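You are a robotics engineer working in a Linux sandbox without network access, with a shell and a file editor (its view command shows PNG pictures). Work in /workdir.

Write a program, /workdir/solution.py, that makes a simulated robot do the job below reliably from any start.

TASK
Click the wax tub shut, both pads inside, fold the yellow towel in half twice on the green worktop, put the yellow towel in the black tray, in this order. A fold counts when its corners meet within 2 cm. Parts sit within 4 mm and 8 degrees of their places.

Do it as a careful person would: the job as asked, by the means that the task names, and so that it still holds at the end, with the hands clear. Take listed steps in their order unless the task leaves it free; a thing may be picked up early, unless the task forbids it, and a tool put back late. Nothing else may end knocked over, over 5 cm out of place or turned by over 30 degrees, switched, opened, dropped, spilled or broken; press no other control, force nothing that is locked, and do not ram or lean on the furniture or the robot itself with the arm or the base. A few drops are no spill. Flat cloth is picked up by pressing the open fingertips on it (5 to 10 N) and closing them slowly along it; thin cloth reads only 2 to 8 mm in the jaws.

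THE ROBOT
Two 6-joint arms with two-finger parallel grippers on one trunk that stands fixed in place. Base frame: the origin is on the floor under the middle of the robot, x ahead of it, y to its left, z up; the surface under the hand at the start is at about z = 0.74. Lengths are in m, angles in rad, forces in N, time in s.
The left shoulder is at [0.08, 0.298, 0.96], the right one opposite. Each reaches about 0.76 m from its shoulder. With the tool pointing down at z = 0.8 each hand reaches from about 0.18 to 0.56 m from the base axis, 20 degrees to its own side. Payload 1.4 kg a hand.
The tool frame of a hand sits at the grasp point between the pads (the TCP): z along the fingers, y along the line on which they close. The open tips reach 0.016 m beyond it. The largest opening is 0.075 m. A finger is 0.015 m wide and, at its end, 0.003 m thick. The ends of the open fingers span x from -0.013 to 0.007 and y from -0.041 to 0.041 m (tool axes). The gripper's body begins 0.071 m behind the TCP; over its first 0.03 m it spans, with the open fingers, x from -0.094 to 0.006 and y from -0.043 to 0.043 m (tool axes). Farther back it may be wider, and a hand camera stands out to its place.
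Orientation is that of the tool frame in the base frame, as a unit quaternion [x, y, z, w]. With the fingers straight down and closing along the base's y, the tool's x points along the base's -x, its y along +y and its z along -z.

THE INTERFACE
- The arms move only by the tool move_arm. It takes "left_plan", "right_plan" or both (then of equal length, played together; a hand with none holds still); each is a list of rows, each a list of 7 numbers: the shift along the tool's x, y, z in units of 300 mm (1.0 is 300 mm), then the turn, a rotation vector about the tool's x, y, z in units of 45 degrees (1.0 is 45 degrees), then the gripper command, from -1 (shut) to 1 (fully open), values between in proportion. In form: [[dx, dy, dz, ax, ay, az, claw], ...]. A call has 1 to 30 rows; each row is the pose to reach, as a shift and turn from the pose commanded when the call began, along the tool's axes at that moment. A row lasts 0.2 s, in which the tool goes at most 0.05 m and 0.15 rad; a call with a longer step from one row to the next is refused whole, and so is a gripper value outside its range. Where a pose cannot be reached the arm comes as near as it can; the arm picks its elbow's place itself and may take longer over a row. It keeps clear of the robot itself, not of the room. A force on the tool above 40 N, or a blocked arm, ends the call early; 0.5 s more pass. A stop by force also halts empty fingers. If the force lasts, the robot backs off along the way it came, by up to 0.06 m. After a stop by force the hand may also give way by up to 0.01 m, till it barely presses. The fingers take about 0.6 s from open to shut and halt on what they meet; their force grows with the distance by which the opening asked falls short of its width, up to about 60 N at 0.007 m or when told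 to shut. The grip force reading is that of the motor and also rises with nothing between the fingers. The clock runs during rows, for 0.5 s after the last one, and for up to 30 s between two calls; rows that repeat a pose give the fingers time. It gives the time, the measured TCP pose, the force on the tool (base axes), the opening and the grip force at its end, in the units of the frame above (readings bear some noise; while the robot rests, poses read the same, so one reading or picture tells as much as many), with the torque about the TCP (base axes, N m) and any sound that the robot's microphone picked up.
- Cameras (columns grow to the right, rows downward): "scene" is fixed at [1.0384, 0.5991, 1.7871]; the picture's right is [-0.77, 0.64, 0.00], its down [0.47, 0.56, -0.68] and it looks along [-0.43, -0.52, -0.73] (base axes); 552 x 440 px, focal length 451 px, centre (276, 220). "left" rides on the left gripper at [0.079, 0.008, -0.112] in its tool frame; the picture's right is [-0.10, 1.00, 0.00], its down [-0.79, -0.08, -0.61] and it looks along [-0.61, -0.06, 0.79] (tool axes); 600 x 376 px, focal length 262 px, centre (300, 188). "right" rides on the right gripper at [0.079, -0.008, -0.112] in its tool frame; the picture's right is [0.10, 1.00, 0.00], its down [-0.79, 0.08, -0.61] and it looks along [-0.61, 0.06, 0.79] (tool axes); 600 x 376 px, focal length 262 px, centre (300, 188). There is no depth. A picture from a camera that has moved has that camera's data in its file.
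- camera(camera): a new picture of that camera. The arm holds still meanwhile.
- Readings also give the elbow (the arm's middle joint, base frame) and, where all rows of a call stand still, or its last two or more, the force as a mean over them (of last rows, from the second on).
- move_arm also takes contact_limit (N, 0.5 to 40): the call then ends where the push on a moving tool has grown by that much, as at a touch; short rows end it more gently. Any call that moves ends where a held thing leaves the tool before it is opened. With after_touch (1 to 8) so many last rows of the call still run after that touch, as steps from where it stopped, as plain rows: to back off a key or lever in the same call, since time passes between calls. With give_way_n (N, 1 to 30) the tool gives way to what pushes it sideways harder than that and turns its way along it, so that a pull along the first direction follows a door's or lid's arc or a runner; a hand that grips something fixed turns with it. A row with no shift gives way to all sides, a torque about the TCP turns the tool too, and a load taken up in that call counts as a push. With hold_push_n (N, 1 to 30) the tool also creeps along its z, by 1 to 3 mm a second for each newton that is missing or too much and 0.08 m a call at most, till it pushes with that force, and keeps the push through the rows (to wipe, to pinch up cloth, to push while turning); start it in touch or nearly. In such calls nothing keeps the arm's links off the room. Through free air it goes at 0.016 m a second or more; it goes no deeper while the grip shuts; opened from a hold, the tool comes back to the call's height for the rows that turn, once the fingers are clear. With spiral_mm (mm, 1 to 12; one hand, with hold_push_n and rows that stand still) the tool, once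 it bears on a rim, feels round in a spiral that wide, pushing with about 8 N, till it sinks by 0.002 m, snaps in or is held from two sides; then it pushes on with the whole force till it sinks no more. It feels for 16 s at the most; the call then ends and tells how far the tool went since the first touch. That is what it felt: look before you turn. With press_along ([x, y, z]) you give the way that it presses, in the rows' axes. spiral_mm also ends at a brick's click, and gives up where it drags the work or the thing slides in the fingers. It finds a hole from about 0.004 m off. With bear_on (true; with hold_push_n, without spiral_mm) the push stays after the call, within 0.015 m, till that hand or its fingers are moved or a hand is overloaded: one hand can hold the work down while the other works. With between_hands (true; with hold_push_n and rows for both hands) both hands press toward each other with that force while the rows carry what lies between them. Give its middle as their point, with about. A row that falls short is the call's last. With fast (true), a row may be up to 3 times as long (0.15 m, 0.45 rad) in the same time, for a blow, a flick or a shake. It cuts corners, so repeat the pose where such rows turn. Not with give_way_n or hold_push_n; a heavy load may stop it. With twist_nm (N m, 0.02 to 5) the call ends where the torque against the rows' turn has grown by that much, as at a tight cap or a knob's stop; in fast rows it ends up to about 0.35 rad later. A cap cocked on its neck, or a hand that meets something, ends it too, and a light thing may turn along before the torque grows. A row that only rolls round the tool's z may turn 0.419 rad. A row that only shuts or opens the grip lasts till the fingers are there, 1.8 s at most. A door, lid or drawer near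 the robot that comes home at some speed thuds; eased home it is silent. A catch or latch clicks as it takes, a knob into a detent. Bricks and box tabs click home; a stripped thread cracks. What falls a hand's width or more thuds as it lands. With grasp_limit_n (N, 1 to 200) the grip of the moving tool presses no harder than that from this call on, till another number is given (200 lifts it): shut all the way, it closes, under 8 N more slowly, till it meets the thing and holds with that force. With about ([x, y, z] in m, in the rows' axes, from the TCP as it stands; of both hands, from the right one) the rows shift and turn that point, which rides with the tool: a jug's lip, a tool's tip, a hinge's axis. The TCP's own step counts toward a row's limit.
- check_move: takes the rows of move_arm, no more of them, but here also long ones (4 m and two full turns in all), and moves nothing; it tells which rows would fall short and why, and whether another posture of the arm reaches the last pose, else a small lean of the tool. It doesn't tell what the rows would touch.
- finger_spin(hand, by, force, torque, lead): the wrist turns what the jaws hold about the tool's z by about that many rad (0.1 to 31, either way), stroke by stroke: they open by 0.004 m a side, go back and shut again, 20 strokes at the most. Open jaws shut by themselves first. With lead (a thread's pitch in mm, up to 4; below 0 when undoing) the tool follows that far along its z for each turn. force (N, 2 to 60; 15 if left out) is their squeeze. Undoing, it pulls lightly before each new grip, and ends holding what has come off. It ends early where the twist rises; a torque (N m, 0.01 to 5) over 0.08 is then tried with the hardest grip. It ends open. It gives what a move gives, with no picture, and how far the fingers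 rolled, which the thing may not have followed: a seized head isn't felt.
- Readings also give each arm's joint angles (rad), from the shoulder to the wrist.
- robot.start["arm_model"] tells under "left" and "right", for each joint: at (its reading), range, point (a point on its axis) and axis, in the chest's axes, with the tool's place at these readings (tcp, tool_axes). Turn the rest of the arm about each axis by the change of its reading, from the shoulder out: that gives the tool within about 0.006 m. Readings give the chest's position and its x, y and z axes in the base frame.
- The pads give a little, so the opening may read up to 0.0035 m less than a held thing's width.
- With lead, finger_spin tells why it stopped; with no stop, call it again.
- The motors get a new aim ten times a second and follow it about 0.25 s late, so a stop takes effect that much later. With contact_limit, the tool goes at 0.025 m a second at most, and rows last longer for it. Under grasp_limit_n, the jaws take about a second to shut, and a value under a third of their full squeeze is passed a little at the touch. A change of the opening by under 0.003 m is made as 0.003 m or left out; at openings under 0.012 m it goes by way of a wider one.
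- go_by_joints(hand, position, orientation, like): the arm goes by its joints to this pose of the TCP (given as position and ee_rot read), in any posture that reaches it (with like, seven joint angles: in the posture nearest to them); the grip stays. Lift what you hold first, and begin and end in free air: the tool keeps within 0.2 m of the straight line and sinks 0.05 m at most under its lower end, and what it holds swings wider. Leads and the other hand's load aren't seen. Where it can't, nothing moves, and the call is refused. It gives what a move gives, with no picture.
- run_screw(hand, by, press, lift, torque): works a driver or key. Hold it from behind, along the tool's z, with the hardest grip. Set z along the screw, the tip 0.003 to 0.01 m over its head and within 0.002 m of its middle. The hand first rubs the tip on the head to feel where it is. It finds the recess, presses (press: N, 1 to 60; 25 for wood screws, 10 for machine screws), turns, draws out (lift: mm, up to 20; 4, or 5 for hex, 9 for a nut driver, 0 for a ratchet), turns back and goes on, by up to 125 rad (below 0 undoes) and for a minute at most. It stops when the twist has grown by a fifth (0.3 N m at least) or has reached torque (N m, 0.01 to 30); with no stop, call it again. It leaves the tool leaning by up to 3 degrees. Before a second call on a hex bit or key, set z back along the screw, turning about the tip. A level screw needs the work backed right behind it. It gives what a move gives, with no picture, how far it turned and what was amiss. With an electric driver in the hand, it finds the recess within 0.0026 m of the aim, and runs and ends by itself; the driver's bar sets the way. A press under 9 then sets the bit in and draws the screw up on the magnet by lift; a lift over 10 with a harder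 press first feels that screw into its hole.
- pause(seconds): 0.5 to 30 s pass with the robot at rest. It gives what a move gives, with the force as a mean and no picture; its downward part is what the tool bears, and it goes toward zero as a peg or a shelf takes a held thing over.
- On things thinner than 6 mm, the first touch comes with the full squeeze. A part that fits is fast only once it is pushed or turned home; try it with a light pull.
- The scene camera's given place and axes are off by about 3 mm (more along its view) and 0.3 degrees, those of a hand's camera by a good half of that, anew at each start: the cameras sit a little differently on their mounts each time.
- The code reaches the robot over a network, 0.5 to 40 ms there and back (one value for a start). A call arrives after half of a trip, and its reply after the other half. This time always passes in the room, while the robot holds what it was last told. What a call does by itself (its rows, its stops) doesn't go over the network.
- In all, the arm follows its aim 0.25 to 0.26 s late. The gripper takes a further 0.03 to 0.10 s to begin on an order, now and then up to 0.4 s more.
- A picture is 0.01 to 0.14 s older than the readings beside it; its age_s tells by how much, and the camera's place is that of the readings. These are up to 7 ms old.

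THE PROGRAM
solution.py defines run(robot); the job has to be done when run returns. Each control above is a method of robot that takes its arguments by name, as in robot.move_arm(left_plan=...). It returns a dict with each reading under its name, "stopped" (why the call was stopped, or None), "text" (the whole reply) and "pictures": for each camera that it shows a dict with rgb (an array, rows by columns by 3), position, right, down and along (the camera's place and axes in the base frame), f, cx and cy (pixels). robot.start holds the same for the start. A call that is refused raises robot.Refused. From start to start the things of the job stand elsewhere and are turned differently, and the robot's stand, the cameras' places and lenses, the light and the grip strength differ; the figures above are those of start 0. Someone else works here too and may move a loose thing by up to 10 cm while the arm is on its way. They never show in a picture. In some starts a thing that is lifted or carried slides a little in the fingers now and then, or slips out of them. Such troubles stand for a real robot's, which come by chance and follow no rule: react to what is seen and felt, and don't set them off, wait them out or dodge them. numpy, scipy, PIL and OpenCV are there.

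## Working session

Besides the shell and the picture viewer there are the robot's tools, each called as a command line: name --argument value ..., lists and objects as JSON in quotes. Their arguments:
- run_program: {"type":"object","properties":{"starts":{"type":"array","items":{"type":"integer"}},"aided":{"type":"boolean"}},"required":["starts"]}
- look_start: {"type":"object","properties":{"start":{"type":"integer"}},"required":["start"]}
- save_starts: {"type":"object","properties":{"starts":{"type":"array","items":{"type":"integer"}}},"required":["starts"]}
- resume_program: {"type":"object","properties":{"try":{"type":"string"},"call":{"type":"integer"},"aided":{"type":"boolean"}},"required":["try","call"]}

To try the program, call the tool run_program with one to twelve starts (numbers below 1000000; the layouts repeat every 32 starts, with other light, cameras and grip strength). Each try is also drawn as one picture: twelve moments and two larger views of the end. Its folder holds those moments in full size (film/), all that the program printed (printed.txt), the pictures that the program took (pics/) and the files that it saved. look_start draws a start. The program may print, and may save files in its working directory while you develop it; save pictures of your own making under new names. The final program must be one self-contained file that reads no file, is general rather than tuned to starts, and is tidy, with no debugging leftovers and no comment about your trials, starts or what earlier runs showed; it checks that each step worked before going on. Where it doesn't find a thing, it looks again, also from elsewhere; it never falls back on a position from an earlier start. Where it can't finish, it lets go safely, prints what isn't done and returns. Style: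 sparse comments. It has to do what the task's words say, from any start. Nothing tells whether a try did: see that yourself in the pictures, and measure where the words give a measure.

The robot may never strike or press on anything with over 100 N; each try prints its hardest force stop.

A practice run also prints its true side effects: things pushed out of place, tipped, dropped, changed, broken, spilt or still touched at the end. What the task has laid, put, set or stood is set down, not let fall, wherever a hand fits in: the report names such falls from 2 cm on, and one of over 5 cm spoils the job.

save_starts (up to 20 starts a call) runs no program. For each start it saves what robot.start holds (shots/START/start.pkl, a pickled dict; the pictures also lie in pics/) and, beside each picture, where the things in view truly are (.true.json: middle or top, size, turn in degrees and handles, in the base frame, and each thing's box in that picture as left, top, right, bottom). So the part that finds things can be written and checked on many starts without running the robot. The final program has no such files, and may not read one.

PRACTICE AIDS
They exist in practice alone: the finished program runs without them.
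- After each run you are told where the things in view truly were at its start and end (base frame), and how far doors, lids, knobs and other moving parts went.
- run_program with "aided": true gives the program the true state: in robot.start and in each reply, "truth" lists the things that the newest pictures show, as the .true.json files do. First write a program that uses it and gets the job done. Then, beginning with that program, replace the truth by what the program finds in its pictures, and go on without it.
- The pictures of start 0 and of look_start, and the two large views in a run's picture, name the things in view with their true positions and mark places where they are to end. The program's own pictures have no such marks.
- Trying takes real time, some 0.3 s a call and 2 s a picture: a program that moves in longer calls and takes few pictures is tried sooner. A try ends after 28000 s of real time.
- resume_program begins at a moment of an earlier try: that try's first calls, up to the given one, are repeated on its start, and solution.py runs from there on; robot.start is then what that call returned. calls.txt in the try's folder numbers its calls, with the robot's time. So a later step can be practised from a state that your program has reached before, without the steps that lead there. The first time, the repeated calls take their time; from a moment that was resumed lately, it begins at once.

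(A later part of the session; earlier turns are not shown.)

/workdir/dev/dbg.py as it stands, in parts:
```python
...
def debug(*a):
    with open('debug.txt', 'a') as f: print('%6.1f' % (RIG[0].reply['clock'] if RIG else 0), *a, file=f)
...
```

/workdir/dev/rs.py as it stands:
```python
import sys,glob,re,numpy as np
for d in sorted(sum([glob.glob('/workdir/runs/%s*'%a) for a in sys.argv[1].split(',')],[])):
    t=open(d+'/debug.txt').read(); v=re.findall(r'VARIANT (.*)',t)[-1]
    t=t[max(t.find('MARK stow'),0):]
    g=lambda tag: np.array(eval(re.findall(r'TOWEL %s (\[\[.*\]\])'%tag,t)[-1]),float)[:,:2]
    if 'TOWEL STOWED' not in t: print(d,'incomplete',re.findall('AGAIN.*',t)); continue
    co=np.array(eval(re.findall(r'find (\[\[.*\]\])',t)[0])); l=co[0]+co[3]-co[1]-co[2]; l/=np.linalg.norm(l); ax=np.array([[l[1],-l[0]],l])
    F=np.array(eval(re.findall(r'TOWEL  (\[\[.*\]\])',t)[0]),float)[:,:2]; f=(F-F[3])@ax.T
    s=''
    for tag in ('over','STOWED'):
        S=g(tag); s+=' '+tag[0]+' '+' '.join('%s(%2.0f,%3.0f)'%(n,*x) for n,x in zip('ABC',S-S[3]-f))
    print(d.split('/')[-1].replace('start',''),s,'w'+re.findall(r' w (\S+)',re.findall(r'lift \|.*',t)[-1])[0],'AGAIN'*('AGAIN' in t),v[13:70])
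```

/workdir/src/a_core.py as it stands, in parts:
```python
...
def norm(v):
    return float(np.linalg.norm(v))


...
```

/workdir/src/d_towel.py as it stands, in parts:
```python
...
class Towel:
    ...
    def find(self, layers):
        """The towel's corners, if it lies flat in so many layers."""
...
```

```bash
cd /workdir && for f in dev/d_towel_v1.py dev/d_towel_v2.py dev/d_towel_v3.py; do echo "=== $f"; sed -n '/def stow/,/def do/p' $f | head -40 | cut -c1-170; done; for r in $(ls runs | cut -c1-3 | sort -u | head -38); do n=$(ls -d runs/${r}_* | wc -l); echo "$r n=$n $(grep -h -m1 VARIANT runs/${r}_*/debug.txt 2>/dev/null | cut -c16-110 | sort -u | head -3 | tr '\n' ' ')"; done
```

```text
=== dev/d_towel_v1.py
    def stow(self, attempt):
        rig, arm, back = self.rig, self.rig.right, self.size / 4 - 0.01
        scene, corners = self.find(4)
        ahead, left = towel_axes(corners)
        tray, turn = find_tray(scene)
        hold = self.short_edge(arm, corners[2], left, ahead, back, 0.05 + 0.004 * attempt, 0.3, 4)
        view = rig.look(arm)
        spine = edge_line(view.towel_border(TABLE + 0.025), at(hold.edge + left * self.size / 2, TABLE + 0.025), left, 0.08, 0.05)
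        length = (spine[0] - arm.p) @ left if spine else 0.15
        debug('length', mm(length), spine)
        self.lift([hold], 0.04)
        hold.toward = 0.0
        self.carry({arm: [hold.pose(at(hold.edge + left * s, TABLE + z)) for s, z in ((0.045, 0.09), (0.09, 0.16), (0.1, length + 0.075))]})
        shots(rig, 'hang', [arm])
        ahead, left = way(turn), way(turn + np.pi / 2)
        hold.yaw, hold.inward = turn, left
        middle = tray + ahead * (self.size / 4 - back)
        self.carry({arm: [hold.pose(middle + left * 0.085 + UP * (length + 0.075))]}, hold=3); shots(rig, 'over', [arm])
        # The stack's foot touches down near the left wall and is drawn along a little, so that no layer buckles.
        path = [middle + left * (0.088 - 0.0001 * (90 - angle) - length * np.cos(np.radians(angle))) + UP * (0.02 + length * np.sin(np.radians(angle)))
                for angle in (90, 75, 60, 45, 30, 15)] + [middle + left * (0.09 - length + 0.015) + UP * 0.03]
        self.carry({arm: [hold.pose(p) for p in path[:4]]}, step=0.015); shots(rig, 'mid', [arm])
        self.carry({arm: [hold.pose(p) for p in path[4:]]}, step=0.015); shots(rig, 'down', [arm])
        rig.grip([arm], 0.05, rows=4); shots(rig, 'open', [arm])
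        rig.move({arm: [hold.pose(at(arm.p, TABLE + 0.14))]}, step=0.015); shots(rig, 'STOWED', [arm])
=== dev/d_towel_v2.py
    def stow(self, attempt):
        rig, arm, back = self.rig, self.rig.right, self.size / 4
        scene, corners = self.find(4)
        ahead, left = towel_axes(corners)
        tray, turn = find_tray(scene)
        hold = Hold(arm, corners[2] - ahead * back, left, heading(ahead), P.get('bite4', 0.068), P.get('tilt4', 0.2))
        inward = way(turn + np.pi / 2)
        # The free edges trail over the rim, so that none of them folds under.
        high = P.get('high', 0.09)
        path = [tray + inward * (0.124 - s) + UP * z for s, z in ((0.0, high - 0.01), (0.07, high), (0.12, high), (0.15, high - 0.01), (0.165, 0.035))]
        hold.suit([(p, hold.tilt) for p in [hold.edge] + path])
        self.short_edge(hold, back, 4)
        self.carry({arm: [hold.pose(at(hold.edge + left * 0.03, TABLE + min(0.1, high - 0.01)))]}, step=0.012)
        hold.yaw, hold.inward = turn, inward
        path = [hold.pose(p) for p in path]
        self.carry({arm: path[:2]}, step=0.015); shots(rig, 'over', [arm])
        self.carry({arm: path[2:4]}, step=0.015); shots(rig, 'mid', [arm])
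        self.carry({arm: path[4:]}, step=0.015); shots(rig, 'down', [arm])
        rig.grip([arm], 0.035, rows=4); shots(rig, 'open', [arm])
        rig.move({arm: [hold.pose(at(arm.p, TABLE + 0.14))]}, step=0.015); shots(rig, 'STOWED', [arm])
=== dev/d_towel_v3.py
    def stow(self):
        """Takes the stack by its fold; the free edges trail over the tray's rim, so that none of them turns under."""
        rig, arm, back = self.rig, self.rig.right, self.size / 4
        tray = rig.seek(find_tray, "tray")
        corners = self.find(4)
        ahead, left = towel_axes(corners)
        hold = Hold(arm, corners[2] - ahead * back, left, heading(ahead), 0.068, P.get('tilt4', 0.2))
        high = P.get('high', 0.085)

        def way_in(middle, turn):
            return [middle + way(turn + np.pi / 2) * across + UP * height for across, height in
                    ((0.125, high - 0.005), (0.05, high), (0.0, high), (-0.02, high - 0.015), (-0.032, 0.035))]

        hold.suit([(p, hold.tilt) for p in [hold.edge] + way_in(*tray)])
        self.take_side(hold, back, 4, tray)
        self.carry({arm: [hold.pose(at(hold.edge + left * 0.02, TABLE + high - 0.005))]}, step=0.012)
        for part in (slice(0, 3), slice(3, 5)):
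            tray = find_tray(rig.look()) or find_tray(rig.look(arm)) or tray
            hold.yaw, hold.inward = tray[1], way(tray[1] + np.pi / 2)
            self.carry({arm: [hold.pose(p) for p in way_in(*tray)[part]]}, step=0.015)
            shots(rig, 'mid' if part.start else 'over', [arm], False)
        self.holds = []
        rig.grip([arm], 0.04, rows=4)
        rig.move({arm: [hold.pose(at(arm.p, TABLE + 0.14))]}, step=0.015)
        shots(rig, 'STOWED', [arm], True)

    def is_stowed(self):
        rig = self.rig
        middle, turn = rig.seek(find_tray, "tray")
        view = rig.look()
        v, u = np.nonzero(view.towel_mask())
        places = (view.place(np.c_[u, v], TABLE + 0.025) - middle) @ np.array([way(turn), way(turn + np.pi / 2)]).T
        debug('stowed', len(places) and mm(np.percentile(places, [1, 99], axis=0)).tolist())
        return len(places) > 300 and np.mean(np.abs(places).max(1) < TRAY / 2) > 0.97

    def do(self, step):
003 n=1 
004 n=2 
005 n=1 
006 n=1 
007 n=3 
008 n=1 
009 n=1 
010 n=6 
011 n=1 
012 n=4 
013 n=4 
014 n=6 
015 n=3 
016 n=4 
017 n=1 
018 n=1 
019 n=1 
020 n=1 bite3=0.05, along3=0.22, tilt3=0.3, lay=0.3 
021 n=1 bite3=0.05, along3=0.22, tilt3=0.3, lay=0.3 
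022 n=1 bite3=0.045, along3=0.22, tilt3=0.55, slide=0.025, lay=0.55 
023 n=1 bite3=0.04, along3=0.15, tilt3=0.4, lay=0.4 
024 n=6 
025 n=1 back=.085,lean=0 
026 n=1 back=.05,lean=0 
027 n=1 back=.085,lean=.45 
028 n=1 back=.05,lean=.45 
029 n=8 back=.055,lean=.4,bite4=.068,high=.09 back=.055,lean=0,bite4=.06,high=.09 back=.085,lean=.4,bite4=.068,high=.15 
030 n=1 list=[(.038,.1),(.048,.14),(.038,.2),(.048,.2),(.056,.14),(.048,.08)] 
031 n=1 list=[(.048,.2),(.038,.2),(.048,.14),(.038,.1),(.048,.08),(.056,.14)] 
032 n=1 list=[(.056,.14),(.048,.08),(.038,.1),(.048,.14),(.048,.2),(.038,.2)] 
033 n=1 list=[(.048,.14),(.056,.14),(.048,.2),(.048,.08),(.038,.2),(.038,.1)] 
034 n=12  radius=.128,high=.09,tilt4=.2 
035 n=8 {'notub': 1, 'once': 1, 'radius': 0.118, 'high': 0.07, 'slide2': 1} {'notub': 1, 'once': 1, 'radius': 0.118, 'tilt4': 0.1} {'notub': 1, 'once': 1, 'radius': 0.122, 'high': 0.07} 
036 n=12 {'draw': 1} {} 
037 n=1 
038 n=12 {} 
039 n=12 {'notub': 1, 'radius': 0.142, 'low': 0.022} {'notub': 1} 
040 n=1 039_start157 pin4=1 
```

```bash
cd /workdir && python3 dev/rs.py 04[0-5],04[7-9],05[0-7],06[1-9],070,07[2-3],07[6-9],08,09[0-4] 2>&1 | cut -c1-150
```

```text
040_157  o A( 3,-14) B( 5,-22) C(12,-24) S A( 3,-14) B( 3,-20) C(12,-25) w11.0  pin4=1
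041_157  o A(-1, -2) B( 1, -8) C(10,-17) S A( 0, -2) B( 2, -6) C(12,-16) w9.9 AGAIN tilt4=.4,bite4=.06
042_157  o A( 2, -8) B( 4,-14) C(11,-14) S A( 1, -8) B( 1,-13) C(10,-17) w11.4  bite4=.052
043_148  o A( 5, -4) B(11,-17) C(14,-16) S A( 4, -4) B(11,-16) C(14,-16) w12.9  pin4=1
/workdir/runs/044_start148 incomplete ['AGAIN the jaws hold too few layers', 'AGAIN the jaws hold too few layers', 'AGAIN the jaws hold too few layers
045_148  o A( 3, -5) B(10,-13) C(14,-10) S A( 3, -5) B(11,-13) C(14,-10) w12.2  bite4=.052
047_153  o A( 3,-12) B( 9,-12) C( 8,-11) S A( 4,-13) B(10,-13) C(10,-14) w10.6  pin4=.7
048_153  o A( 2,-15) B( 7,-14) C( 6,-14) S A( 2,-14) B( 7,-14) C( 7,-15) w11.4  in4=.003
049_153  o A( 3,-12) B( 8,-14) C( 8,-14) S A( 3,-12) B( 8,-13) C( 9,-15) w10.7  bite4=.061
050_153  o A(-0,-16) B( 6,-15) C( 7,-15) S A( 1,-16) B( 7,-15) C( 8,-17) w10.7  tilt4=.1
051_153  o A( 3, -1) B( 8,  1) C( 9,  1) S A( 2, -0) B( 7,  1) C( 8, -3) w13.1  tilt4=.28
052_159  o A( 2, -2) B( 7, -1) C(10, -3) S A( 2, -2) B( 7, -2) C(10, -5) w13.5  tilt4=.28
053_154  o A( 4, -2) B( 9, -5) C(15, -6) S A( 4, -3) B( 9, -5) C(16, -8) w14.7 AGAIN tilt4=.28
054_157  o A( 1, -4) B( 3, -8) C(10,-10) S A( 1, -5) B( 2, -7) C(11,-11) w10.3  tilt4=.28
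055_148  o A( 4, -6) B(10,-16) C(13,-13) S A( 4, -6) B(10,-15) C(13,-13) w10.9  tilt4=.28
056_132  o A( 0, -1) B( 1, -2) C( 3, -9) S A(-1, -2) B( 0, -4) C( 4,-10) w9.9  tilt4=.28
057_151  o A( 1, -5) B(10, -7) C(19, -9) S A( 1, -5) B(10, -7) C(19,-11) w13.0  tilt4=.28
061_183  o A( 2,  0) B( 5,  2) C( 8,  2) S A( 2,  0) B( 5,  3) C( 8,  2) w13.3  back=.03
062_183  o A( 3,  0) B( 7,  2) C( 9,  3) S A( 3,  0) B( 6,  2) C( 9,  2) w13.3  yaw=.25
063_183  o A(19,-17) B(19, -7) C(21, -3) S A(20,-15) B(20, -0) C(23,  6) w12.6  up=(.06,.15),path=((.14,.17),(.06,.16),(.01,.12),(-.025,.
064_186  o A( 1, -2) B( 4, -0) C(11, -0) S A( 1, -2) B( 4,  1) C(11, -0) w13.3  back=.03
065_186  o A( 3, -3) B( 7, -1) C(11, -1) S A( 3, -3) B( 6, -1) C(11, -2) w13.0  yaw=.25
066_186  o A( 4, -9) B( 6, -6) C( 9,  5) S A( 4, -9) B( 6, -6) C(12, -1) w13.0  up=(.06,.15),path=((.14,.17),(.06,.16),(.01,.12),(-.025,.
067_186  o A(-1,  0) B( 2, -1) C(11, -3) S A(-2, -1) B( 1, -0) C(12, -1) w13.0  back=.05
068_186  o A(-0, -1) B( 3,  1) C( 9,  1) S A(-1, -1) B( 2,  2) C( 8,  1) w13.3  back=.03,up=(.01,.06),path=((.125,.062),(.05,.065),(-.005
069_183  o A( 2,  2) B( 5,  3) C(10,  2) S A( 2,  1) B( 5,  4) C(11,  3) w13.2  back=.05
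070_183  o A( 2,  0) B( 5,  2) C( 7,  1) S A( 1,  0) B( 4,  3) C( 7,  2) w12.9  back=.03,up=(.01,.06),path=((.125,.062),(.05,.065),(-.005
072_183  o A( 2, -7) B( 3, -4) C( 4, -3) S A( 3, -7) B( 4, -4) C( 5, -4) w10.3  path=((0.125, 0.063), (0.05, 0.066), (-0.01, 0.066), (-0.
073_183  o A( 1,  1) B( 4,  3) C( 4,  3) S A( 1, -0) B( 4,  2) C( 4,  2) w11.2  x=0
076_195  o A(-2, -6) B(-0, -7) C( 8,-12) S A(-2, -7) B(-0, -7) C( 8,-12) w10.5  follow=0.7
077_166  o A(-1, -0) B( 5, -9) C(12,-13) S A(-1, -0) B( 5,-10) C(12,-13) w9.9 AGAIN follow=0.7
078_204  o A( 3, -9) B( 5, -4) C(11, -3) S A( 4, -9) B( 6, -5) C(12, -3) w10.1  follow=0.7
079_206  o A(-1, -7) B( 1, -7) C( 4,-10) S A(-1, -7) B(-0, -6) C( 3,-11) w12.0  follow=0.7
/workdir/runs/080_start195 incomplete ['AGAIN the jaws hold too few layers', 'AGAIN the jaws hold too few layers', 'AGAIN the jaws hold too few layers
/workdir/runs/081_start166 incomplete ['AGAIN the jaws hold too few layers', 'AGAIN the jaws hold too few layers', 'AGAIN the jaws hold too few layers
/workdir/runs/082_start204 incomplete ['AGAIN the jaws hold too few layers', 'AGAIN the jaws hold too few layers', 'AGAIN the jaws hold too few layers
083_206  o A(-2, -0) B(-3,-12) C(-3,-23) S A(-2, -1) B(-3,-12) C(-2,-23) w9.6 AGAIN tilt=0.38
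084_195  o A( 0, -8) B( 2, -9) C(11,-15) S A(-1, -8) B( 1, -8) C(11,-15) w10.9  tilt=0.17
085_166  o A(-0, -0) B( 4, -1) C( 7, -2) S A(-0, -0) B( 3, -2) C( 7, -2) w12.5  tilt=0.17
086_204  o A( 1,-14) B( 5, -9) C(10, -8) S A( 2,-13) B( 6, -8) C(11, -9) w10.1  tilt=0.17
087_206  o A(-3, -3) B(-3, -2) C( 2, -5) S A(-3, -3) B(-3, -3) C( 2, -6) w12.5  tilt=0.17
088_195  o A( 0, -2) B( 3, -4) C(14,-12) S A(-1, -3) B( 2, -4) C(15,-11) w10.9  tilt=0.18,extra=0.3
089_204  o A( 1,-14) B( 5, -9) C(10, -7) S A( 1,-13) B( 5, -8) C(11, -9) w10.3  tilt=0.18,extra=0.3
090_195  o A( 0, -5) B( 6,-15) C(16,-22) S A( 0, -4) B( 6,-14) C(18,-21) w10.9 AGAIN tilt=0.18,bite=0.048
/workdir/runs/091_start204 incomplete ['AGAIN the jaws hold too few layers', 'AGAIN the jaws hold too few layers', 'AGAIN the jaws hold too few layers
092_195  o A(-1,  2) B( 1,  2) C(11, -3) S A(-1,  2) B(-0,  2) C(10, -4) w11.5  tilt=0.2,bite=0.068
093_204  o A(-0, -1) B( 4,  3) C( 8,  4) S A(-0, -1) B( 4,  3) C( 9,  3) w12.3  tilt=0.2,bite=0.068
094_166  o A( 1, -0) B( 3,  0) C( 6,  2) S A( 1,  1) B( 2,  0) C( 6,  1) w12.8  tilt=0.2,bite=0.068
```

```bash
cd /workdir && cat > dev/sg.py <<'E'
import sys,glob,re,numpy as np
rows=[]
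for d in sorted(sum([glob.glob('/workdir/runs/%s_*'%a) for a in sys.argv[1].split(',')],[])):
    T=open(d+'/debug.txt').read()
    if 'TOWEL STOWED' not in T or 'MARK stow' not in T: continue
    t=T[T.find('MARK stow'):]
    co=np.array(eval(re.findall(r'find (\[\[.*\]\])',t)[0])); l=co[0]+co[3]-co[1]-co[2]; l/=np.linalg.norm(l); ax=np.array([[l[1],-l[0]],l])
    F=np.array(eval(re.findall(r'TOWEL  (\[\[.*\]\])',t)[0]),float)[:,:2]; f=(F-F[3])@ax.T
    top=float(re.findall(r'TOWEL  \[\[.*\]\] (\S+)',t)[0])
    S=np.array(eval(re.findall(r'TOWEL STOWED (\[\[.*\]\])',t)[0]),float)[:,:2]; s=S-S[3]-f
    op=re.findall(r'pressed .* w (\S+)',t)[0]; ws=re.findall(r'lift \|.* w (\S+) g (\S+)',t)
    length=(co[0]+co[3]-co[1]-co[2])@l/2
    print(d.split('/')[-1].replace('start',''),'op',op,'top',top,'len %.0f'%length,'A%4.0f B%4.0f C%4.0f Cx%3.0f'%(s[0,1],s[1,1],s[2,1],s[2,0]),' '.join('%s/%s'%w for w in ws))
E
python3 dev/sg.py 074,075,095,098,102,103,104,105,106
```

```text
074_195 op 63.7 top 0.775 len 178 A  -6 B  -7 C -13 Cx 11 10.9/52
074_196 op 64.1 top 0.772 len 181 A  -1 B  -1 C  -3 Cx  4 13.7/50
074_197 op 63.4 top 0.771 len 180 A  -1 B   2 C  -2 Cx  4 12.9/59
074_198 op 64.0 top 0.767 len 184 A  -0 B   3 C  -1 Cx  9 13.0/52
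074_199 op 63.7 top 0.775 len 180 A  -5 B  -1 C  -5 Cx  4 10.1/34
074_200 op 63.4 top 0.77 len 180 A   2 B   4 C   2 Cx  5 13.2/46
074_201 op 63.8 top 0.771 len 177 A   0 B   0 C  -2 Cx 10 14.1/44
074_202 op 63.6 top 0.772 len 180 A  -1 B   2 C  -3 Cx  8 13.4/48
074_203 op 64.0 top 0.768 len 178 A  -0 B   4 C   0 Cx  8 13.9/47
074_204 op 64.0 top 0.772 len 192 A  -7 B  -4 C  -3 Cx  9 10.1/53
074_224 op 63.4 top 0.774 len 193 A   1 B   2 C  -1 Cx  5 11.1/60
074_225 op 63.8 top 0.768 len 180 A   3 B   5 C   4 Cx -1 13.2/50
075_205 op 63.4 top 0.77 len 181 A   1 B   3 C   5 Cx  7 13.4/45
075_206 op 63.8 top 0.774 len 184 A -10 B  -8 C -13 Cx -0 11.3/50
075_207 op 63.9 top 0.774 len 183 A   3 B   4 C  -1 Cx  0 13.6/40
075_208 op 63.7 top 0.769 len 180 A   2 B   3 C  -0 Cx  4 13.3/46
075_209 op 63.8 top 0.77 len 200 A   1 B   1 C  -1 Cx  6 13.4/53
075_210 op 63.3 top 0.772 len 181 A   3 B   2 C  -0 Cx 10 13.4/49
075_211 op 63.4 top 0.769 len 186 A   1 B   0 C   2 Cx  1 13.0/50
075_212 op 63.6 top 0.775 len 182 A   2 B   3 C  -1 Cx 14 12.9/46
075_213 op 64.1 top 0.77 len 185 A  -2 B  -0 C  -3 Cx  6 14.2/46
075_214 op 64.1 top 0.773 len 183 A   0 B  -0 C  -1 Cx  3 13.3/47
075_216 op 63.7 top 0.772 len 187 A  -1 B   1 C   5 Cx  9 12.8/52
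075_231 op 63.5 top 0.796 len 186 A   0 B   1 C  -3 Cx -0 9.9/44
095_215 op 73.8 top 0.769 len 182 A   3 B   2 C  -2 Cx  7 12.3/46
095_217 op 74.2 top 0.771 len 182 A   3 B   4 C  -0 Cx  9 11.3/50
095_218 op 73.3 top 0.772 len 185 A   2 B   1 C   2 Cx  6 11.9/42
095_219 op 73.8 top 0.771 len 180 A   2 B   3 C  -0 Cx  6 12.3/51
095_236 op 74.1 top 0.77 len 185 A   1 B   1 C   1 Cx  7 12.2/58
095_237 op 73.5 top 0.774 len 185 A   3 B   4 C   2 Cx 15 11.3/49
095_242 op 74.2 top 0.768 len 180 A   2 B   2 C  -1 Cx  8 11.8/58
095_243 op 73.6 top 0.773 len 183 A   3 B   4 C  -6 Cx 14 11.8/57
095_244 op 73.9 top 0.771 len 182 A   3 B   1 C  -3 Cx 10 12.2/51
095_256 op 73.7 top 0.771 len 180 A   2 B   5 C   3 Cx  4 11.0/60
095_257 op 73.8 top 0.773 len 184 A   1 B  -3 C -13 Cx 17 12.2/49
095_263 op 74.4 top 0.773 len 202 A  -4 B  -6 C -13 Cx 11 13.0/47
098_220 op 68.7 top 0.769 len 181 A   1 B   2 C   0 Cx 10 13.2/42
098_221 op 69.0 top 0.774 len 177 A  -5 B  -6 C -17 Cx 10 9.8/60
098_222 op 69.2 top 0.783 len 180 A  -3 B  -3 C  -4 Cx 17 12.5/35
098_223 op 69.1 top 0.772 len 188 A   0 B   2 C   0 Cx  9 13.3/44
098_226 op 68.6 top 0.771 len 182 A  -2 B   3 C   1 Cx  2 13.7/39
098_227 op 68.2 top 0.771 len 183 A  -1 B   2 C   0 Cx  8 13.9/34
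098_228 op 68.3 top 0.771 len 184 A  -1 B   2 C   1 Cx  5 12.6/53
098_229 op 68.8 top 0.776 len 183 A  -3 B  -0 C  -3 Cx 13 13.8/49
098_250 op 68.4 top 0.777 len 191 A  -2 B  -4 C -10 Cx 11 9.9/45
098_269 op 68.6 top 0.771 len 198 A   0 B   0 C  -4 Cx 18 12.7/50
098_289 op 68.5 top 0.773 len 181 A  -2 B  -4 C  -2 Cx 10 13.8/44
098_295 op 69.1 top 0.775 len 177 A   0 B   2 C  -5 Cx 11 13.0/43
102_221 op 63.6 top 0.77 len 176 A   1 B   4 C  -0 Cx  7 13.6/47
102_236 op 63.5 top 0.773 len 189 A  -4 B  -5 C -13 Cx 11 10.3/37
102_237 op 63.6 top 0.771 len 182 A   0 B  -4 C  -6 Cx  8 11.5/36
102_243 op 63.8 top 0.769 len 182 A  -0 B  -0 C  -1 Cx  7 13.0/57
102_257 op 63.9 top 0.772 len 186 A  -4 B  -1 C  -8 Cx  8 13.6/45
102_269 op 63.8 top 0.775 len 203 A  -2 B  -1 C  -2 Cx  7 12.0/48
102_289 op 63.5 top 0.771 len 184 A   3 B   2 C  -3 Cx  4 11.7/49
102_295 op 63.6 top 0.771 len 174 A   0 B   2 C  -3 Cx  3 12.7/34
103_218 op 63.7 top 0.772 len 179 A  -1 B   0 C  -7 Cx 11 13.9/43
103_220 op 63.8 top 0.772 len 178 A  -0 B   6 C   0 Cx  9 13.7/47
103_221 op 63.6 top 0.774 len 176 A   0 B   4 C   1 Cx  9 13.4/48
103_229 op 63.7 top 0.773 len 180 A   0 B   1 C  -5 Cx  9 12.8/60
103_236 op 63.8 top 0.771 len 186 A  -3 B  -7 C -14 Cx  3 9.1/50 9.5/58 11.0/42
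103_237 op 63.2 top 0.773 len 186 A  -1 B   3 C   3 Cx  6 13.0/52
103_243 op 63.3 top 0.775 len 183 A   2 B   2 C  -1 Cx  7 11.5/43
103_250 op 64.1 top 0.771 len 185 A  -0 B   0 C  -5 Cx  7 15.9/48
103_257 op 63.2 top 0.771 len 181 A   1 B   5 C  -4 Cx 12 13.6/45
103_269 op 63.6 top 0.773 len 202 A -10 B  -8 C -13 Cx 14 10.3/50
103_289 op 63.7 top 0.771 len 179 A  -7 B  -2 C  -6 Cx  3 9.9/49
103_295 op 64.0 top 0.773 len 178 A  -5 B  -4 C -11 Cx 10 11.2/42
104_218 op 63.4 top 0.771 len 177 A   0 B   3 C   2 Cx  6 14.2/48
104_229 op 64.0 top 0.772 len 177 A  -0 B   3 C  -3 Cx  6 13.1/53
104_236 op 63.5 top 0.77 len 186 A  -2 B   1 C  -3 Cx  5 9.1/56 11.0/54
104_243 op 63.9 top 0.773 len 179 A   1 B   3 C  -4 Cx  7 11.1/52 11.8/58
104_257 op 64.3 top 0.774 len 184 A  -1 B   4 C   2 Cx  8 13.9/46
104_269 op 63.4 top 0.773 len 198 A  -3 B  -5 C  -8 Cx 11 14.2/42
104_289 op 63.5 top 0.773 len 181 A   1 B   2 C   3 Cx  6 12.2/48
104_295 op 63.8 top 0.775 len 177 A  -2 B   7 C  -3 Cx  9 9.9/35 12.2/43
105_300 op 63.6 top 0.773 len 189 A  -1 B   3 C   4 Cx  7 12.4/54
105_301 op 63.6 top 0.771 len 179 A   2 B   4 C   3 Cx  4 13.4/47
105_302 op 63.6 top 0.771 len 176 A   0 B  -2 C  -3 Cx 13 12.9/52
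105_303 op 63.8 top 0.774 len 186 A   1 B   7 C   3 Cx  0 9.9/51 13.0/44
105_304 op 63.2 top 0.771 len 179 A  -0 B   0 C  -2 Cx  6 13.9/42
105_305 op 63.2 top 0.769 len 178 A  -3 B   1 C  -5 Cx  9 10.0/51 12.4/45
105_306 op 63.8 top 0.772 len 179 A   1 B   2 C  -2 Cx 10 13.6/48
105_307 op 63.5 top 0.77 len 521 A   0 B   1 C  -0 Cx  8 13.0/52
105_308 op 63.8 top 0.775 len 188 A  -5 B  -4 C -10 Cx 11 12.3/50
105_309 op 63.8 top 0.771 len 187 A   0 B   0 C   2 Cx  5 12.1/44
105_310 op 63.4 top 0.773 len 181 A -10 B -10 C -14 Cx  4 10.9/56 11.4/53
105_311 op 63.6 top 0.77 len 182 A   2 B   2 C   3 Cx  6 13.2/48
106_312 op 64.0 top 0.772 len 181 A  -1 B  -1 C  -6 Cx 16 12.2/50
106_313 op 63.7 top 0.775 len 176 A   1 B   2 C  -2 Cx  6 13.8/47
106_314 op 63.4 top 0.773 len 174 A   1 B   1 C  -4 Cx  9 12.5/44
106_315 op 63.6 top 0.771 len 184 A   2 B   4 C  -3 Cx 11 13.5/46
106_316 op 63.8 top 0.775 len 183 A   0 B   3 C   1 Cx  0 13.4/50
106_317 op 63.4 top 0.773 len 187 A -14 B -12 C -15 Cx 10 10.2/56 11.5/50
106_318 op 63.3 top 0.773 len 179 A   0 B   2 C  -3 Cx 11 14.0/42
106_319 op 63.7 top 0.77 len 188 A   2 B   4 C   1 Cx  3 15.0/33
106_320 op 64.0 top 0.774 len 180 A   1 B   7 C  -2 Cx  2 9.2/60 12.7/54
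106_321 op 63.6 top 0.773 len 184 A   4 B   4 C  -5 Cx  9 10.1/54 13.7/35
106_322 op 64.2 top 0.769 len 200 A   1 B   1 C  -6 Cx  8 12.4/50
106_323 op 64.3 top 0.769 len 180 A  -0 B  -1 C  -4 Cx  4 9.4/48 11.2/47
```

```bash
cd /workdir && cat > dev/mc2.py <<'E'
import sys,glob,re,numpy as np
from scipy.optimize import minimize
np.set_printoptions(precision=1,suppress=True,linewidth=200)
def load(runs):
    Fs,Ss=[],[]
    for d in sorted(sum([glob.glob('/workdir/runs/%s_*'%a) for a in runs.split(',')],[])):
        T=open(d+'/debug.txt').read()
        if 'TOWEL STOWED' not in T or 'MARK stow' not in T or '307' in d: continue
        t=T[T.find('MARK stow'):]
        co=np.array(eval(re.findall(r'find (\[\[.*\]\])',t)[0])); l=co[0]+co[3]-co[1]-co[2]; l/=np.linalg.norm(l); ax=np.array([[l[1],-l[0]],l])
        F=np.array(eval(re.findall(r'TOWEL  (\[\[.*\]\])',t)[0]),float)[:,:2]; f=(F-F[3])@ax.T
        S=np.array(eval(re.findall(r'TOWEL STOWED (\[\[.*\]\])',t)[0]),float)[:,:2]
        Fs.append(f); Ss.append(S-S[3]-f)
    return np.array(Fs),np.array(Ss)
F=load(sys.argv[1])[0]; S=load(sys.argv[2])[1]
print('F mean',F.mean(0)[:3].ravel(),'sd',F.std(0)[:3].ravel()); print('S mean',S.mean(0)[:3].ravel(),'sd',S.std(0)[:3].ravel())
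sp=lambda X: np.linalg.norm(X[...,:,None,:]-X[...,None,:,:],axis=-1).max((-1,-2))
def rate(F,S,x,soft=1.0):
    a,b,yb,dx,dy=x
    G=F+np.array([[a,yb],[b+dx,dy-yb],[dx,dy],[0,0]])
    m=np.maximum(sp(G[:,None]+S[None]),sp(G)[:,None])
    return (1/(1+np.exp((m-20)/soft))).mean()
def best(F,S,tag):
    r=minimize(lambda x:-rate(F,S,[x[0],x[1],0,x[2],x[3]]),np.zeros(4),method='Powell'); print(tag,'now %.2f'%rate(F,S,np.zeros(5)),'best %.2f'%-r.fun,r.x)
best(F,S,'as is')
best(F,S[S[:,2,1]>-7],'no stow tail')
best(F,S*0,'no stow')
best(F,S.mean(0)[None],'const stow')
best(F.mean(0)+(F-F.mean(0))*.5,S,'half fold sd')
G=F.copy(); m=G[:,1:3,1].mean(1,keepdims=True); G[:,1:3,1]-=(m-m.mean())*.6; best(G,S,'fold2 y sd*.4')
G=F.copy(); m=G[:,1:3,0].mean(1,keepdims=True); G[:,1:3,0]-=(m-m.mean())*.6; best(G,S,'fold2 x sd*.4')
G=F.copy(); G[:,1,1]-=6; best(G,S,'gap -6')
S2=S.copy(); S2[...,0]*=.3; best(F,S2,'stow x*.3')
E
python3 dev/mc2.py 104,105,106 102,103,104,105,106,074,075;python3 dev/mc2.py 104,105,106 095
```

```text
F mean [-4.9  0.9 -2.7  6.  -2.9 -2.5] sd [3.3 2.2 3.6 6.  5.2 6.7]
S mean [ 0.4 -0.9  0.8  0.6  6.8 -2.9] sd [2.  3.3 3.1 3.9 3.6 4.7]
as is now 0.70 best 0.81 [ 3.7  7.2 -3.8  0.8]
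no stow tail now 0.74 best 0.85 [ 3.5  7.2 -3.8 -0.6]
no stow now 0.94 best 0.97 [ 4.7  3.7  2.1 -3.2]
const stow now 0.80 best 0.91 [ 3.5  7.3 -2.6 -0.8]
half fold sd now 0.88 best 0.96 [ 3.3  7.6 -4.6  1.8]
fold2 y sd*.4 now 0.79 best 0.87 [ 3.4  7.1 -3.5  1.9]
fold2 x sd*.4 now 0.73 best 0.82 [ 4.8  7.4 -4.7  0.6]
gap -6 now 0.80 best 0.90 [ 2.9  6.8 -3.   3.9]
stow x*.3 now 0.81 best 0.83 [3.9 3.8 0.  0.3]
F mean [-4.9  0.9 -2.7  6.  -2.9 -2.5] sd [3.3 2.2 3.6 6.  5.2 6.7]
S mean [ 1.   1.6  2.5  1.7  9.6 -2.5] sd [1.5 1.9 2.9 3.  4.  5.3]
as is now 0.62 best 0.75 [ 3.5  7.3 -4.8  0.9]
no stow tail now 0.69 best 0.83 [ 3.6  6.9 -4.3 -0.1]
no stow now 0.94 best 0.97 [ 4.7  3.7  2.1 -3.2]
const stow now 0.69 best 0.87 [ 3.7  7.  -4.4  0.6]
half fold sd now 0.79 best 0.90 [ 5.3  9.3 -5.6  1.3]
fold2 y sd*.4 now 0.70 best 0.82 [ 3.5  7.7 -4.3  2. ]
fold2 x sd*.4 now 0.65 best 0.78 [ 3.3  7.9 -7.   0.5]
gap -6 now 0.69 best 0.85 [ 4.4  7.5 -4.5  5.3]
stow x*.3 now 0.76 best 0.79 [ 4.6  3.9 -0.8  0.8]
```

```bash
cd /workdir && for s in 105_start302 105_start306 106_start313 106_start322; do echo == $s; sed -n '/TOWEL FOLD1/,/MARK stow/p' runs/$s/debug.txt | grep -v TEXT | cut -c1-170; done
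```

```text
== 105_start302
  52.1    TOWEL FOLD1 [[472, 101, 756], [535, -238, 758], [535, -251, 745], [479, 101, 744]] 0.76 0.52
  52.1 MARK second_fold 47
  56.2 find [[302.2, 71.7], [361.2, -280.7], [537.5, -246.8], [479.6, 104.0]] [ 0.5  1.2 -1.2  1.9]
  56.2    TOWEL  [[472, 101, 756], [535, -238, 758], [535, -251, 745], [479, 101, 744]] 0.76 0.52
  56.2 pitch 0.0
  56.2 room 58.9
  59.2 approach right [ 456.4 -260.3  748. ] [ 451.9 -264.6  748. ]
  60.6 approach right [ 451.9 -264.6  748. ] [ 452.7 -264.6  748. ]
  66.7 pressed | r tip [ 446.2 -245.   741.2] F [ 1.7 -0.1  9. ] w 54.1 g 0
  72.4 shut | r tip [ 440.1 -235.8  744.8] F [ 1.5 -0.1  5.2] w 8.2 g 32
  73.7 lift | r tip [ 439.2 -235.6  777.8] F [ 0.3 -0.1 -1.2] w 8.2 g 31
  73.7    TOWEL lift [[476, 89, 756], [521, -251, 788], [512, -260, 775], [483, 89, 744]] 0.801 0.47
  73.7 back 85.5
  77.0 corner scene right [521.9 -50.7 748. ]
  77.0    TOWEL far [[516, -54, 755], [540, -274, 898], [533, -288, 877], [522, -53, 744]] 0.903 0.32
  77.0 back 87.3
  80.6 overhang right [12, 'h'] radius 142.0
  80.6 laid | r tip [ 442.  -105.3  766.6] F [-3.6 -3.3  0.1] w 7.8 g 30
  80.6    TOWEL laid [[517, -53, 750], [521, -88, 796], [518, -119, 789], [522, -53, 744]] 0.796 0.25
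  80.6 lean -11.123894430907454
  84.6 FOLD2 | r tip [ 443.8 -125.4  859. ] F [-1.6 -0.8 -2.1] w 54.7 g 0
  84.6    TOWEL FOLD2 [[517, -53, 748], [520, -50, 753], [521, -62, 761], [522, -53, 743]] 0.771 0.26
  84.6 MARK stow 73
== 105_start306
  47.0    TOWEL FOLD1 [[471, 96, 749], [506, -243, 753], [513, -258, 745], [476, 97, 743]] 0.763 0.51
  47.0 MARK second_fold 44
  50.8 find [[299.3, 79.0], [330.2, -279.1], [518.4, -256.5], [482.1, 99.3]] [ 1.4 10.5 -0.4  5. ]
  50.8    TOWEL  [[471, 96, 749], [506, -243, 753], [513, -258, 745], [476, 97, 743]] 0.763 0.51
  50.8 pitch 0.0
  50.8 room 55.0
  53.5 approach right [ 436.2 -264.2  748. ] [ 428.  -268.3  748. ]
  54.9 approach right [ 428.  -268.3  748. ] [ 428.6 -268.1  748. ]
  59.6 pressed | r tip [ 422.4 -248.2  742.7] F [1.8 1.  7.6] w 54.3 g 0
  64.8 shut | r tip [ 420.6 -242.2  746.7] F [-0.2  0.2  4.2] w 8.1 g 54
  66.1 lift | r tip [ 420.1 -240.8  778.1] F [-0.1 -0.1 -1.5] w 7.0 g 48
  66.1    TOWEL lift [[473, 82, 749], [500, -261, 774], [494, -272, 765], [479, 83, 743]] 0.808 0.48
  66.1 back 87.2
  69.3 corner scene right [506.4 -56.6 748. ]
  69.3    TOWEL far [[498, -60, 749], [509, -297, 885], [496, -312, 874], [504, -59, 743]] 0.912 0.32
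  69.3 back 90.6
  72.9 overhang right [10, 'h'] radius 142.0
  72.9 laid | r tip [ 418.9 -105.2  766.2] F [-2.8 -3.   0.8] w 5.9 g 41
  72.9    TOWEL laid [[498, -60, 749], [499, -103, 796], [489, -133, 790], [504, -58, 743]] 0.803 0.25
  72.9 lean -10.482995273015916
  76.7 FOLD2 | r tip [ 421.2 -124.9  859. ] F [-0.5 -0.3 -2. ] w 55.0 g 0
  76.7    TOWEL FOLD2 [[498, -60, 749], [508, -57, 751], [502, -65, 762], [504, -58, 743]] 0.772 0.26
  76.7 MARK stow 69
== 106_start313
  49.7    TOWEL FOLD1 [[478, 148, 754], [521, -190, 754], [528, -203, 745], [480, 151, 744]] 0.761 0.52
  49.7 MARK second_fold 45
  53.8 find [[305.0, 130.7], [349.2, -225.4], [531.2, -202.1], [483.9, 152.0]] [ 1.3  4.7 -0.3  1.4]
  53.8    TOWEL  [[478, 148, 754], [521, -190, 754], [528, -203, 745], [480, 151, 744]] 0.761 0.52
  53.8 pitch 0.0
  53.8 room 57.5
  56.8 approach right [ 449.5 -212.6  748. ] [ 440.4 -215.6  748. ]
  58.2 approach right [ 440.4 -215.6  748. ] [ 438.7 -216.4  748. ]
  63.3 pressed | r tip [ 431.6 -196.7  742.1] F [ 2.2  0.4 10.2] w 54.3 g 0
  73.4 shut | r tip [ 428.4 -190.8  746.1] F [0.1 0.7 6.2] w 6.7 g 42
  74.8 lift | r tip [ 426.4 -190.3  777.6] F [-0.5 -0.1 -1.5] w 5.9 g 38
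  74.8    TOWEL lift [[480, 133, 754], [509, -202, 787], [510, -216, 772], [482, 137, 744]] 0.806 0.48
  74.8 back 86.6
  78.0 corner scene right [504.8   2.3 748. ]
  78.0    TOWEL far [[500, -2, 754], [529, -225, 895], [515, -260, 880], [502, 2, 744]] 0.91 0.34
  78.0 back 88.6
  81.7 overhang right [20, 'h'] radius 142.5
  81.7 laid | r tip [421.7 -50.3 765.3] F [-4.2 -4.4 -0.1] w 5.9 g 38
  81.7    TOWEL laid [[500, -2, 752], [502, -34, 790], [501, -72, 789], [502, 2, 744]] 0.804 0.26
  81.7 lean -10.647501127658812
  85.5 FOLD2 | r tip [423.2 -69.4 859.3] F [-0.1  0.6 -1.7] w 55.1 g 0
  85.5    TOWEL FOLD2 [[500, -1, 749], [503, -1, 754], [508, -7, 759], [502, 2, 743]] 0.775 0.26
  85.5 MARK stow 70
== 106_start322
  43.7    TOWEL FOLD1 [[473, 140, 749], [511, -202, 749], [512, -213, 745], [476, 143, 743]] 0.755 0.52
  43.7 MARK second_fold 45
  47.5 find [[297.6, 128.2], [330.8, -235.8], [511.2, -205.5], [475.5, 148.3]] [ 7.5  3.9 -2.3  0.1]
  47.5    TOWEL  [[473, 140, 749], [511, -202, 749], [512, -213, 745], [476, 143, 743]] 0.755 0.52
  47.5 pitch 0.0
  47.5 room 59.1
  50.3 approach right [ 429.1 -213.4  748. ] [ 427.6 -221.6  748. ]
  51.7 approach right [ 427.6 -221.6  748. ] [ 427.6 -221.7  748. ]
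  56.3 pressed | r tip [ 423.  -201.9  744.6] F [-0.1 -0.5  9.4] w 54.2 g 0
  58.5 STOP stopped in row 4 (right hand): the held thing left the tool; the commanded pose is now the measured one
  59.4 pressed | r tip [ 422.  -200.4  744. ] F [-0.6 -0.1  9.3] w 39.4 g 0
  64.0 shut | r tip [ 416.7 -192.8  750.1] F [-1.1  0.2  5.3] w 6.8 g 50
  65.3 lift | r tip [ 415.  -192.8  777.5] F [ 0.4  1.5 -1. ] w 6.5 g 50
  65.3    TOWEL lift [[475, 129, 749], [498, -207, 789], [489, -223, 769], [479, 131, 743]] 0.804 0.47
  65.3 back 84.6
  68.5 corner scene right [499.2   1.3 748. ]
  68.5    TOWEL far [[497, -7, 749], [511, -215, 905], [493, -258, 881], [500, -4, 743]] 0.906 0.34
  68.5 back 86.5
  72.0 overhang right [22, 'h'] radius 142.5
  72.0 laid | r tip [415.2 -49.9 764.5] F [-4.3 -5.9  2.2] w 6.5 g 50
  72.0    TOWEL laid [[497, -6, 749], [493, -15, 782], [484, -83, 785], [500, -4, 743]] 0.801 0.25
  72.0 lean -11.290193619534866
  75.7 FOLD2 | r tip [416.3 -69.7 857.4] F [-0.5  0.1 -1.2] w 55.5 g 0
  75.7    TOWEL FOLD2 [[497, -6, 749], [498, -3, 755], [499, -10, 761], [500, -4, 743]] 0.769 0.26
  75.7 MARK stow 72
```

```bash
cd /workdir && cat > dev/r3.py <<'E'
import sys,glob,re,numpy as np,itertools
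np.set_printoptions(precision=2,suppress=True,linewidth=200)
num=lambda s: np.array(s.split(),float)
R=[]
for d in sorted(sum([glob.glob('/workdir/runs/%s_*'%a) for a in sys.argv[1].split(',')],[])):
    T=open(d+'/debug.txt').read()
    if 'TOWEL STOWED' not in T or '307' in d: continue
    t1=T[T.find('MARK first'):T.find('MARK second')]; t2=T[T.find('MARK second'):T.find('MARK stow')]; t3=T[T.find('MARK stow'):]
    ov=re.findall(r'overhang right \[(\S+), .(.).\] radius (\S+)',t2)
    if len(ov)!=1 or 'AGAIN' in t2: continue
    g=lambda tag,t: np.array(eval(re.findall(r'TOWEL %s (\[\[.*\]\])'%tag,t)[-1]),float)
    tip=lambda tag: num(re.findall(r'%s . r tip \[(.*?)\]'%tag,t2)[-1])
    w=lambda tag: float(re.findall(r'%s . r tip.* w (\S+)'%tag,t2)[-1])
    F1=g('FOLD1',t1)[:,:2]; l1=F1[3]-F1[2]; l1/=np.linalg.norm(l1)
    F=g('FOLD2',t2)[:,:2]; co=np.array(eval(re.findall(r'find (\[\[.*\]\])',t3)[0])); l=co[0]+co[3]-co[1]-co[2]; l/=np.linalg.norm(l); ah=np.array([l[1],-l[0]])
    e=(F-F[3])@l; ex=(F-F[3])@ah
    far=g('far',t2); laid=g('laid',t2)
    cm=num(re.findall(r'corner \w+ right \[(.*?)\]',t2)[-1])[:2]
    r=dict(ey=(e[1]+e[2])/2,gap=e[1]-e[2],ex=(ex[1]+ex[2])/2,yb=(F1[1]-F1[2])@l1,ya=(F1[0]-F1[3])@l1,over=float(ov[0][0]),rad=float(ov[0][2]),pitch=float(re.findall(r'pitch (\S+)',t2)[-1]),
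      tipy=(tip('laid')[:2]-F[3])@l,tipz=tip('laid')[2]-766,tipx=(tip('laid')[:2]-F[3])@ah,cerr=(cm-far[3,:2])@l,cerrx=(cm-far[3,:2])@ah,Dmove=(F[3]-far[3,:2])@l,press=(tip('pressed')[:2]-F1[2])@l1,shut=(tip('shut')[:2]-F1[2])@l1,shutx=(tip('shut')[:2]-F1[2])@[l1[1],-l1[0]],shutz=tip('shut')[2]-746,wl=w('lift'),wlaid=w('laid'),dw=w('lift')-w('laid'),
      lean=float(re.findall(r'lean (\S+)',t2)[-1]),Dlift=(g('lift',t2)[3,:2]-F1[3])@l1,b=(F1[1]-F1[2])@[l1[1],-l1[0]],yaw=np.degrees(np.arctan2(ah[1],ah[0])),yaw1=np.degrees(np.arctan2(-l1[0],l1[1])))
    R.append(r)
K=list(R[0]); X={k:np.array([r[k] for r in R]) for k in K}; print(len(R))
for k in K: print('%6s mean %7.1f sd %4.1f  r(ey) %5.2f r(gap) %5.2f r(ex) %5.2f'%(k,X[k].mean(),X[k].std(),*[np.corrcoef(X[k],X[y])[0,1] for y in ('ey','gap','ex')]))
for y in ('ey','gap','ex'):
  for n in (1,2,3,4):
    res=[]
    for c in itertools.combinations(K[3:],n):
        A=np.c_[np.array([X[k] for k in c]).T,np.ones(len(R))]; H=A@np.linalg.pinv(A); co=np.linalg.pinv(A)@X[y]
        res.append((np.sqrt(np.mean(((X[y]-H@X[y])/(1-np.diag(H)))**2)),c,co))
    for r in sorted(res,key=lambda r:r[0])[:2]: print(y,'%.1f'%r[0],r[1],r[2])
E
python3 dev/r3.py 102,103,104,105,106
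```

```text
48
    ey mean     0.7 sd  5.9  r(ey)  1.00 r(gap) -0.15 r(ex) -0.32
   gap mean     8.2 sd  3.9  r(ey) -0.15 r(gap)  1.00 r(ex)  0.20
    ex mean    -2.7 sd  4.0  r(ey) -0.32 r(gap)  0.20 r(ex)  1.00
    yb mean    13.4 sd  3.2  r(ey)  0.15 r(gap) -0.63 r(ex) -0.23
    ya mean     1.4 sd  2.4  r(ey)  0.21 r(gap) -0.16 r(ex) -0.32
  over mean    14.6 sd  7.9  r(ey)  0.35 r(gap) -0.21 r(ex)  0.02
   rad mean   143.2 sd  2.1  r(ey)  0.17 r(gap) -0.06 r(ex) -0.16
 pitch mean     8.8 sd  7.5  r(ey) -0.22 r(gap)  0.06 r(ex)  0.15
  tipy mean   -36.3 sd  4.2  r(ey)  0.25 r(gap) -0.34 r(ex) -0.11
  tipz mean    -0.7 sd  1.7  r(ey)  0.25 r(gap)  0.01 r(ex) -0.06
  tipx mean   -88.0 sd  3.5  r(ey) -0.14 r(gap)  0.20 r(ex)  0.50
  cerr mean     4.1 sd  2.9  r(ey)  0.18 r(gap) -0.43 r(ex) -0.04
 cerrx mean     2.8 sd  3.7  r(ey) -0.04 r(gap)  0.08 r(ex) -0.12
 Dmove mean     0.1 sd  0.4  r(ey) -0.21 r(gap)  0.06 r(ex)  0.22
 press mean    20.2 sd  1.8  r(ey)  0.36 r(gap) -0.29 r(ex) -0.06
  shut mean    29.1 sd  2.5  r(ey)  0.33 r(gap)  0.30 r(ex)  0.34
 shutx mean   -88.9 sd  5.4  r(ey)  0.16 r(gap) -0.16 r(ex) -0.18
 shutz mean    -0.6 sd  2.2  r(ey) -0.27 r(gap)  0.03 r(ex)  0.15
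    wl mean     7.2 sd  1.1  r(ey) -0.05 r(gap)  0.27 r(ex)  0.08
 wlaid mean     7.0 sd  1.1  r(ey) -0.05 r(gap)  0.25 r(ex)  0.06
    dw mean     0.2 sd  0.2  r(ey) -0.00 r(gap)  0.13 r(ex)  0.14
  lean mean   -10.5 sd  0.9  r(ey)  0.20 r(gap)  0.30 r(ex) -0.14
 Dlift mean   -12.8 sd  2.3  r(ey) -0.29 r(gap)  0.27 r(ex)  0.42
     b mean     1.0 sd  6.7  r(ey)  0.42 r(gap) -0.36 r(ex) -0.43
   yaw mean     7.7 sd  4.7  r(ey)  0.08 r(gap) -0.34 r(ex) -0.49
  yaw1 mean     7.1 sd  3.6  r(ey)  0.21 r(gap) -0.32 r(ex) -0.53
ey 5.6 ('b',) [0.37 0.35]
ey 5.8 ('press',) [  1.2 -23.5]
ey 5.2 ('over', 'b') [ 0.29  0.4  -3.93]
ey 5.4 ('shut', 'b') [  0.75   0.36 -21.56]
ey 4.9 ('over', 'lean', 'b') [ 0.38  2.31  0.38 18.9 ]
ey 5.0 ('over', 'shut', 'b') [  0.27   0.67   0.38 -22.95]
ey 4.7 ('over', 'tipz', 'shut', 'b') [  0.27   1.11   0.71   0.41 -23.56]
ey 4.8 ('over', 'tipz', 'shut', 'Dlift') [  0.23   1.2    1.07  -1.14 -47.52]
gap 3.2 ('yb',) [-0.76 18.3 ]
gap 3.7 ('cerr',) [-0.59 10.59]
gap 3.0 ('yb', 'over') [-0.81 -0.15 21.13]
gap 3.0 ('yb', 'lean') [-0.75  1.28 31.56]
gap 2.9 ('yb', 'over', 'shut') [-0.76 -0.16  0.32 11.24]
gap 2.9 ('yb', 'over', 'Dlift') [-0.78 -0.15  0.27 24.17]
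gap 2.8 ('yb', 'over', 'cerr', 'shut') [-0.58 -0.17 -0.37  0.43  7.56]
gap 2.8 ('yb', 'over', 'press', 'shut') [-0.66 -0.13 -0.58  0.52 15.58]
ex 3.5 ('yaw1',) [-0.59  1.54]
ex 3.6 ('tipx',) [ 0.56 46.66]
ex 2.8 ('tipx', 'shutx') [ 0.99 -0.49 40.67]
ex 2.9 ('tipx', 'b') [ 0.68 -0.32 57.11]
ex 2.4 ('tipx', 'cerrx', 'b') [ 0.79 -0.44 -0.39 68.79]
ex 2.6 ('tipx', 'shutx', 'yaw1') [ 0.78 -0.47 -0.37 27.36]
ex 2.4 ('tipx', 'cerrx', 'lean', 'b') [ 0.8  -0.48 -0.78 -0.39 61.08]
ex 2.4 ('tipx', 'cerrx', 'shutx', 'b') [ 0.93 -0.4  -0.21 -0.27 61.63]
```

```bash
cd /workdir && cat > dev/wb.py <<'E'
import sys,glob,re,numpy as np
import cv2
R=[]
for d in sorted(sum([glob.glob('/workdir/runs/%s_*'%a) for a in sys.argv[1].split(',')],[])):
    T=open(d+'/debug.txt').read()
    if 'TOWEL STOWED' not in T or 'MARK stow' not in T or '307' in d: continue
    t=T[T.find('MARK stow'):]
    co=np.array(eval(re.findall(r'find (\[\[.*\]\])',t)[0])); l=co[0]+co[3]-co[1]-co[2]; l/=np.linalg.norm(l); ax=np.array([[l[1],-l[0]],l])
    F=np.array(eval(re.findall(r'TOWEL  (\[\[.*\]\])',t)[0]),float)[:,:2]; f=(F-F[3])@ax.T
    top=float(re.findall(r'TOWEL  \[\[.*\]\] (\S+)',t)[0])*1000
    S=np.array(eval(re.findall(r'TOWEL STOWED (\[\[.*\]\])',t)[0]),float)[:,:2]; s=S-S[3]
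    w=float(re.findall(r'lift \|.* w (\S+) g',t)[0])
    F1=np.array(eval(re.findall(r'TOWEL FOLD1 (\[\[.*\]\])',T)[-1]),float)[:,:2]; l1=F1[3]-F1[2]; l1/=np.linalg.norm(l1); a1=np.array([l1[1],-l1[0]])
    R.append([f[2,1],s[2,1]-f[2,1],top,w,f[1,1]-f[0,1],s[1,1]-s[0,1],(F1[0]-F1[3])@a1,(F1[1]-F1[2])@a1,s[2,1]])
R=np.array(R); print(len(R))
def sc(i,j,xr,yr,name):
    im=np.full((400,500,3),255,np.uint8)
    px=lambda x,y:(int(30+460*(x-xr[0])/(xr[1]-xr[0])),int(380-370*(y-yr[0])/(yr[1]-yr[0])))
    for x in range(xr[0],xr[1]+1,10): cv2.line(im,px(x,yr[0]),px(x,yr[1]),(210,)*3); cv2.putText(im,str(x),(px(x,yr[0])[0]-10,395),0,.4,(0,0,0))
    for y in range(yr[0],yr[1]+1,10 if yr[1]-yr[0]>15 else 2): cv2.line(im,px(xr[0],y),px(xr[1],y),(210,)*3); cv2.putText(im,str(y),(0,px(0,y)[1]),0,.4,(0,0,0))
    for r in R: cv2.circle(im,px(r[i],r[j]),3,(0,0,220) if r[3]<11.3 else (200,80,0),-1)
    cv2.putText(im,name,(60,15),0,.5,(0,0,0)); return im
cv2.imwrite('/workdir/dev/v.png',np.vstack([np.hstack([sc(0,1,(-30,30),(-30,10),'shift C vs eyC'),sc(0,2,(-30,30),(764,780),'top vs eyC'),sc(0,3,(-30,30),(8,16),'first width vs eyC')]),np.hstack([sc(0,4,(-30,30),(-30,30),'B-A vs eyC'),sc(8,5,(-30,30),(-30,30),'end: B-A vs C-D'),sc(6,7,(-30,30),(-30,30),'fold 1: b vs a')])]))
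E
python3 dev/wb.py 058,059,060,071,074,075,095,098,102,103,104,105,106
```

```text
146
```

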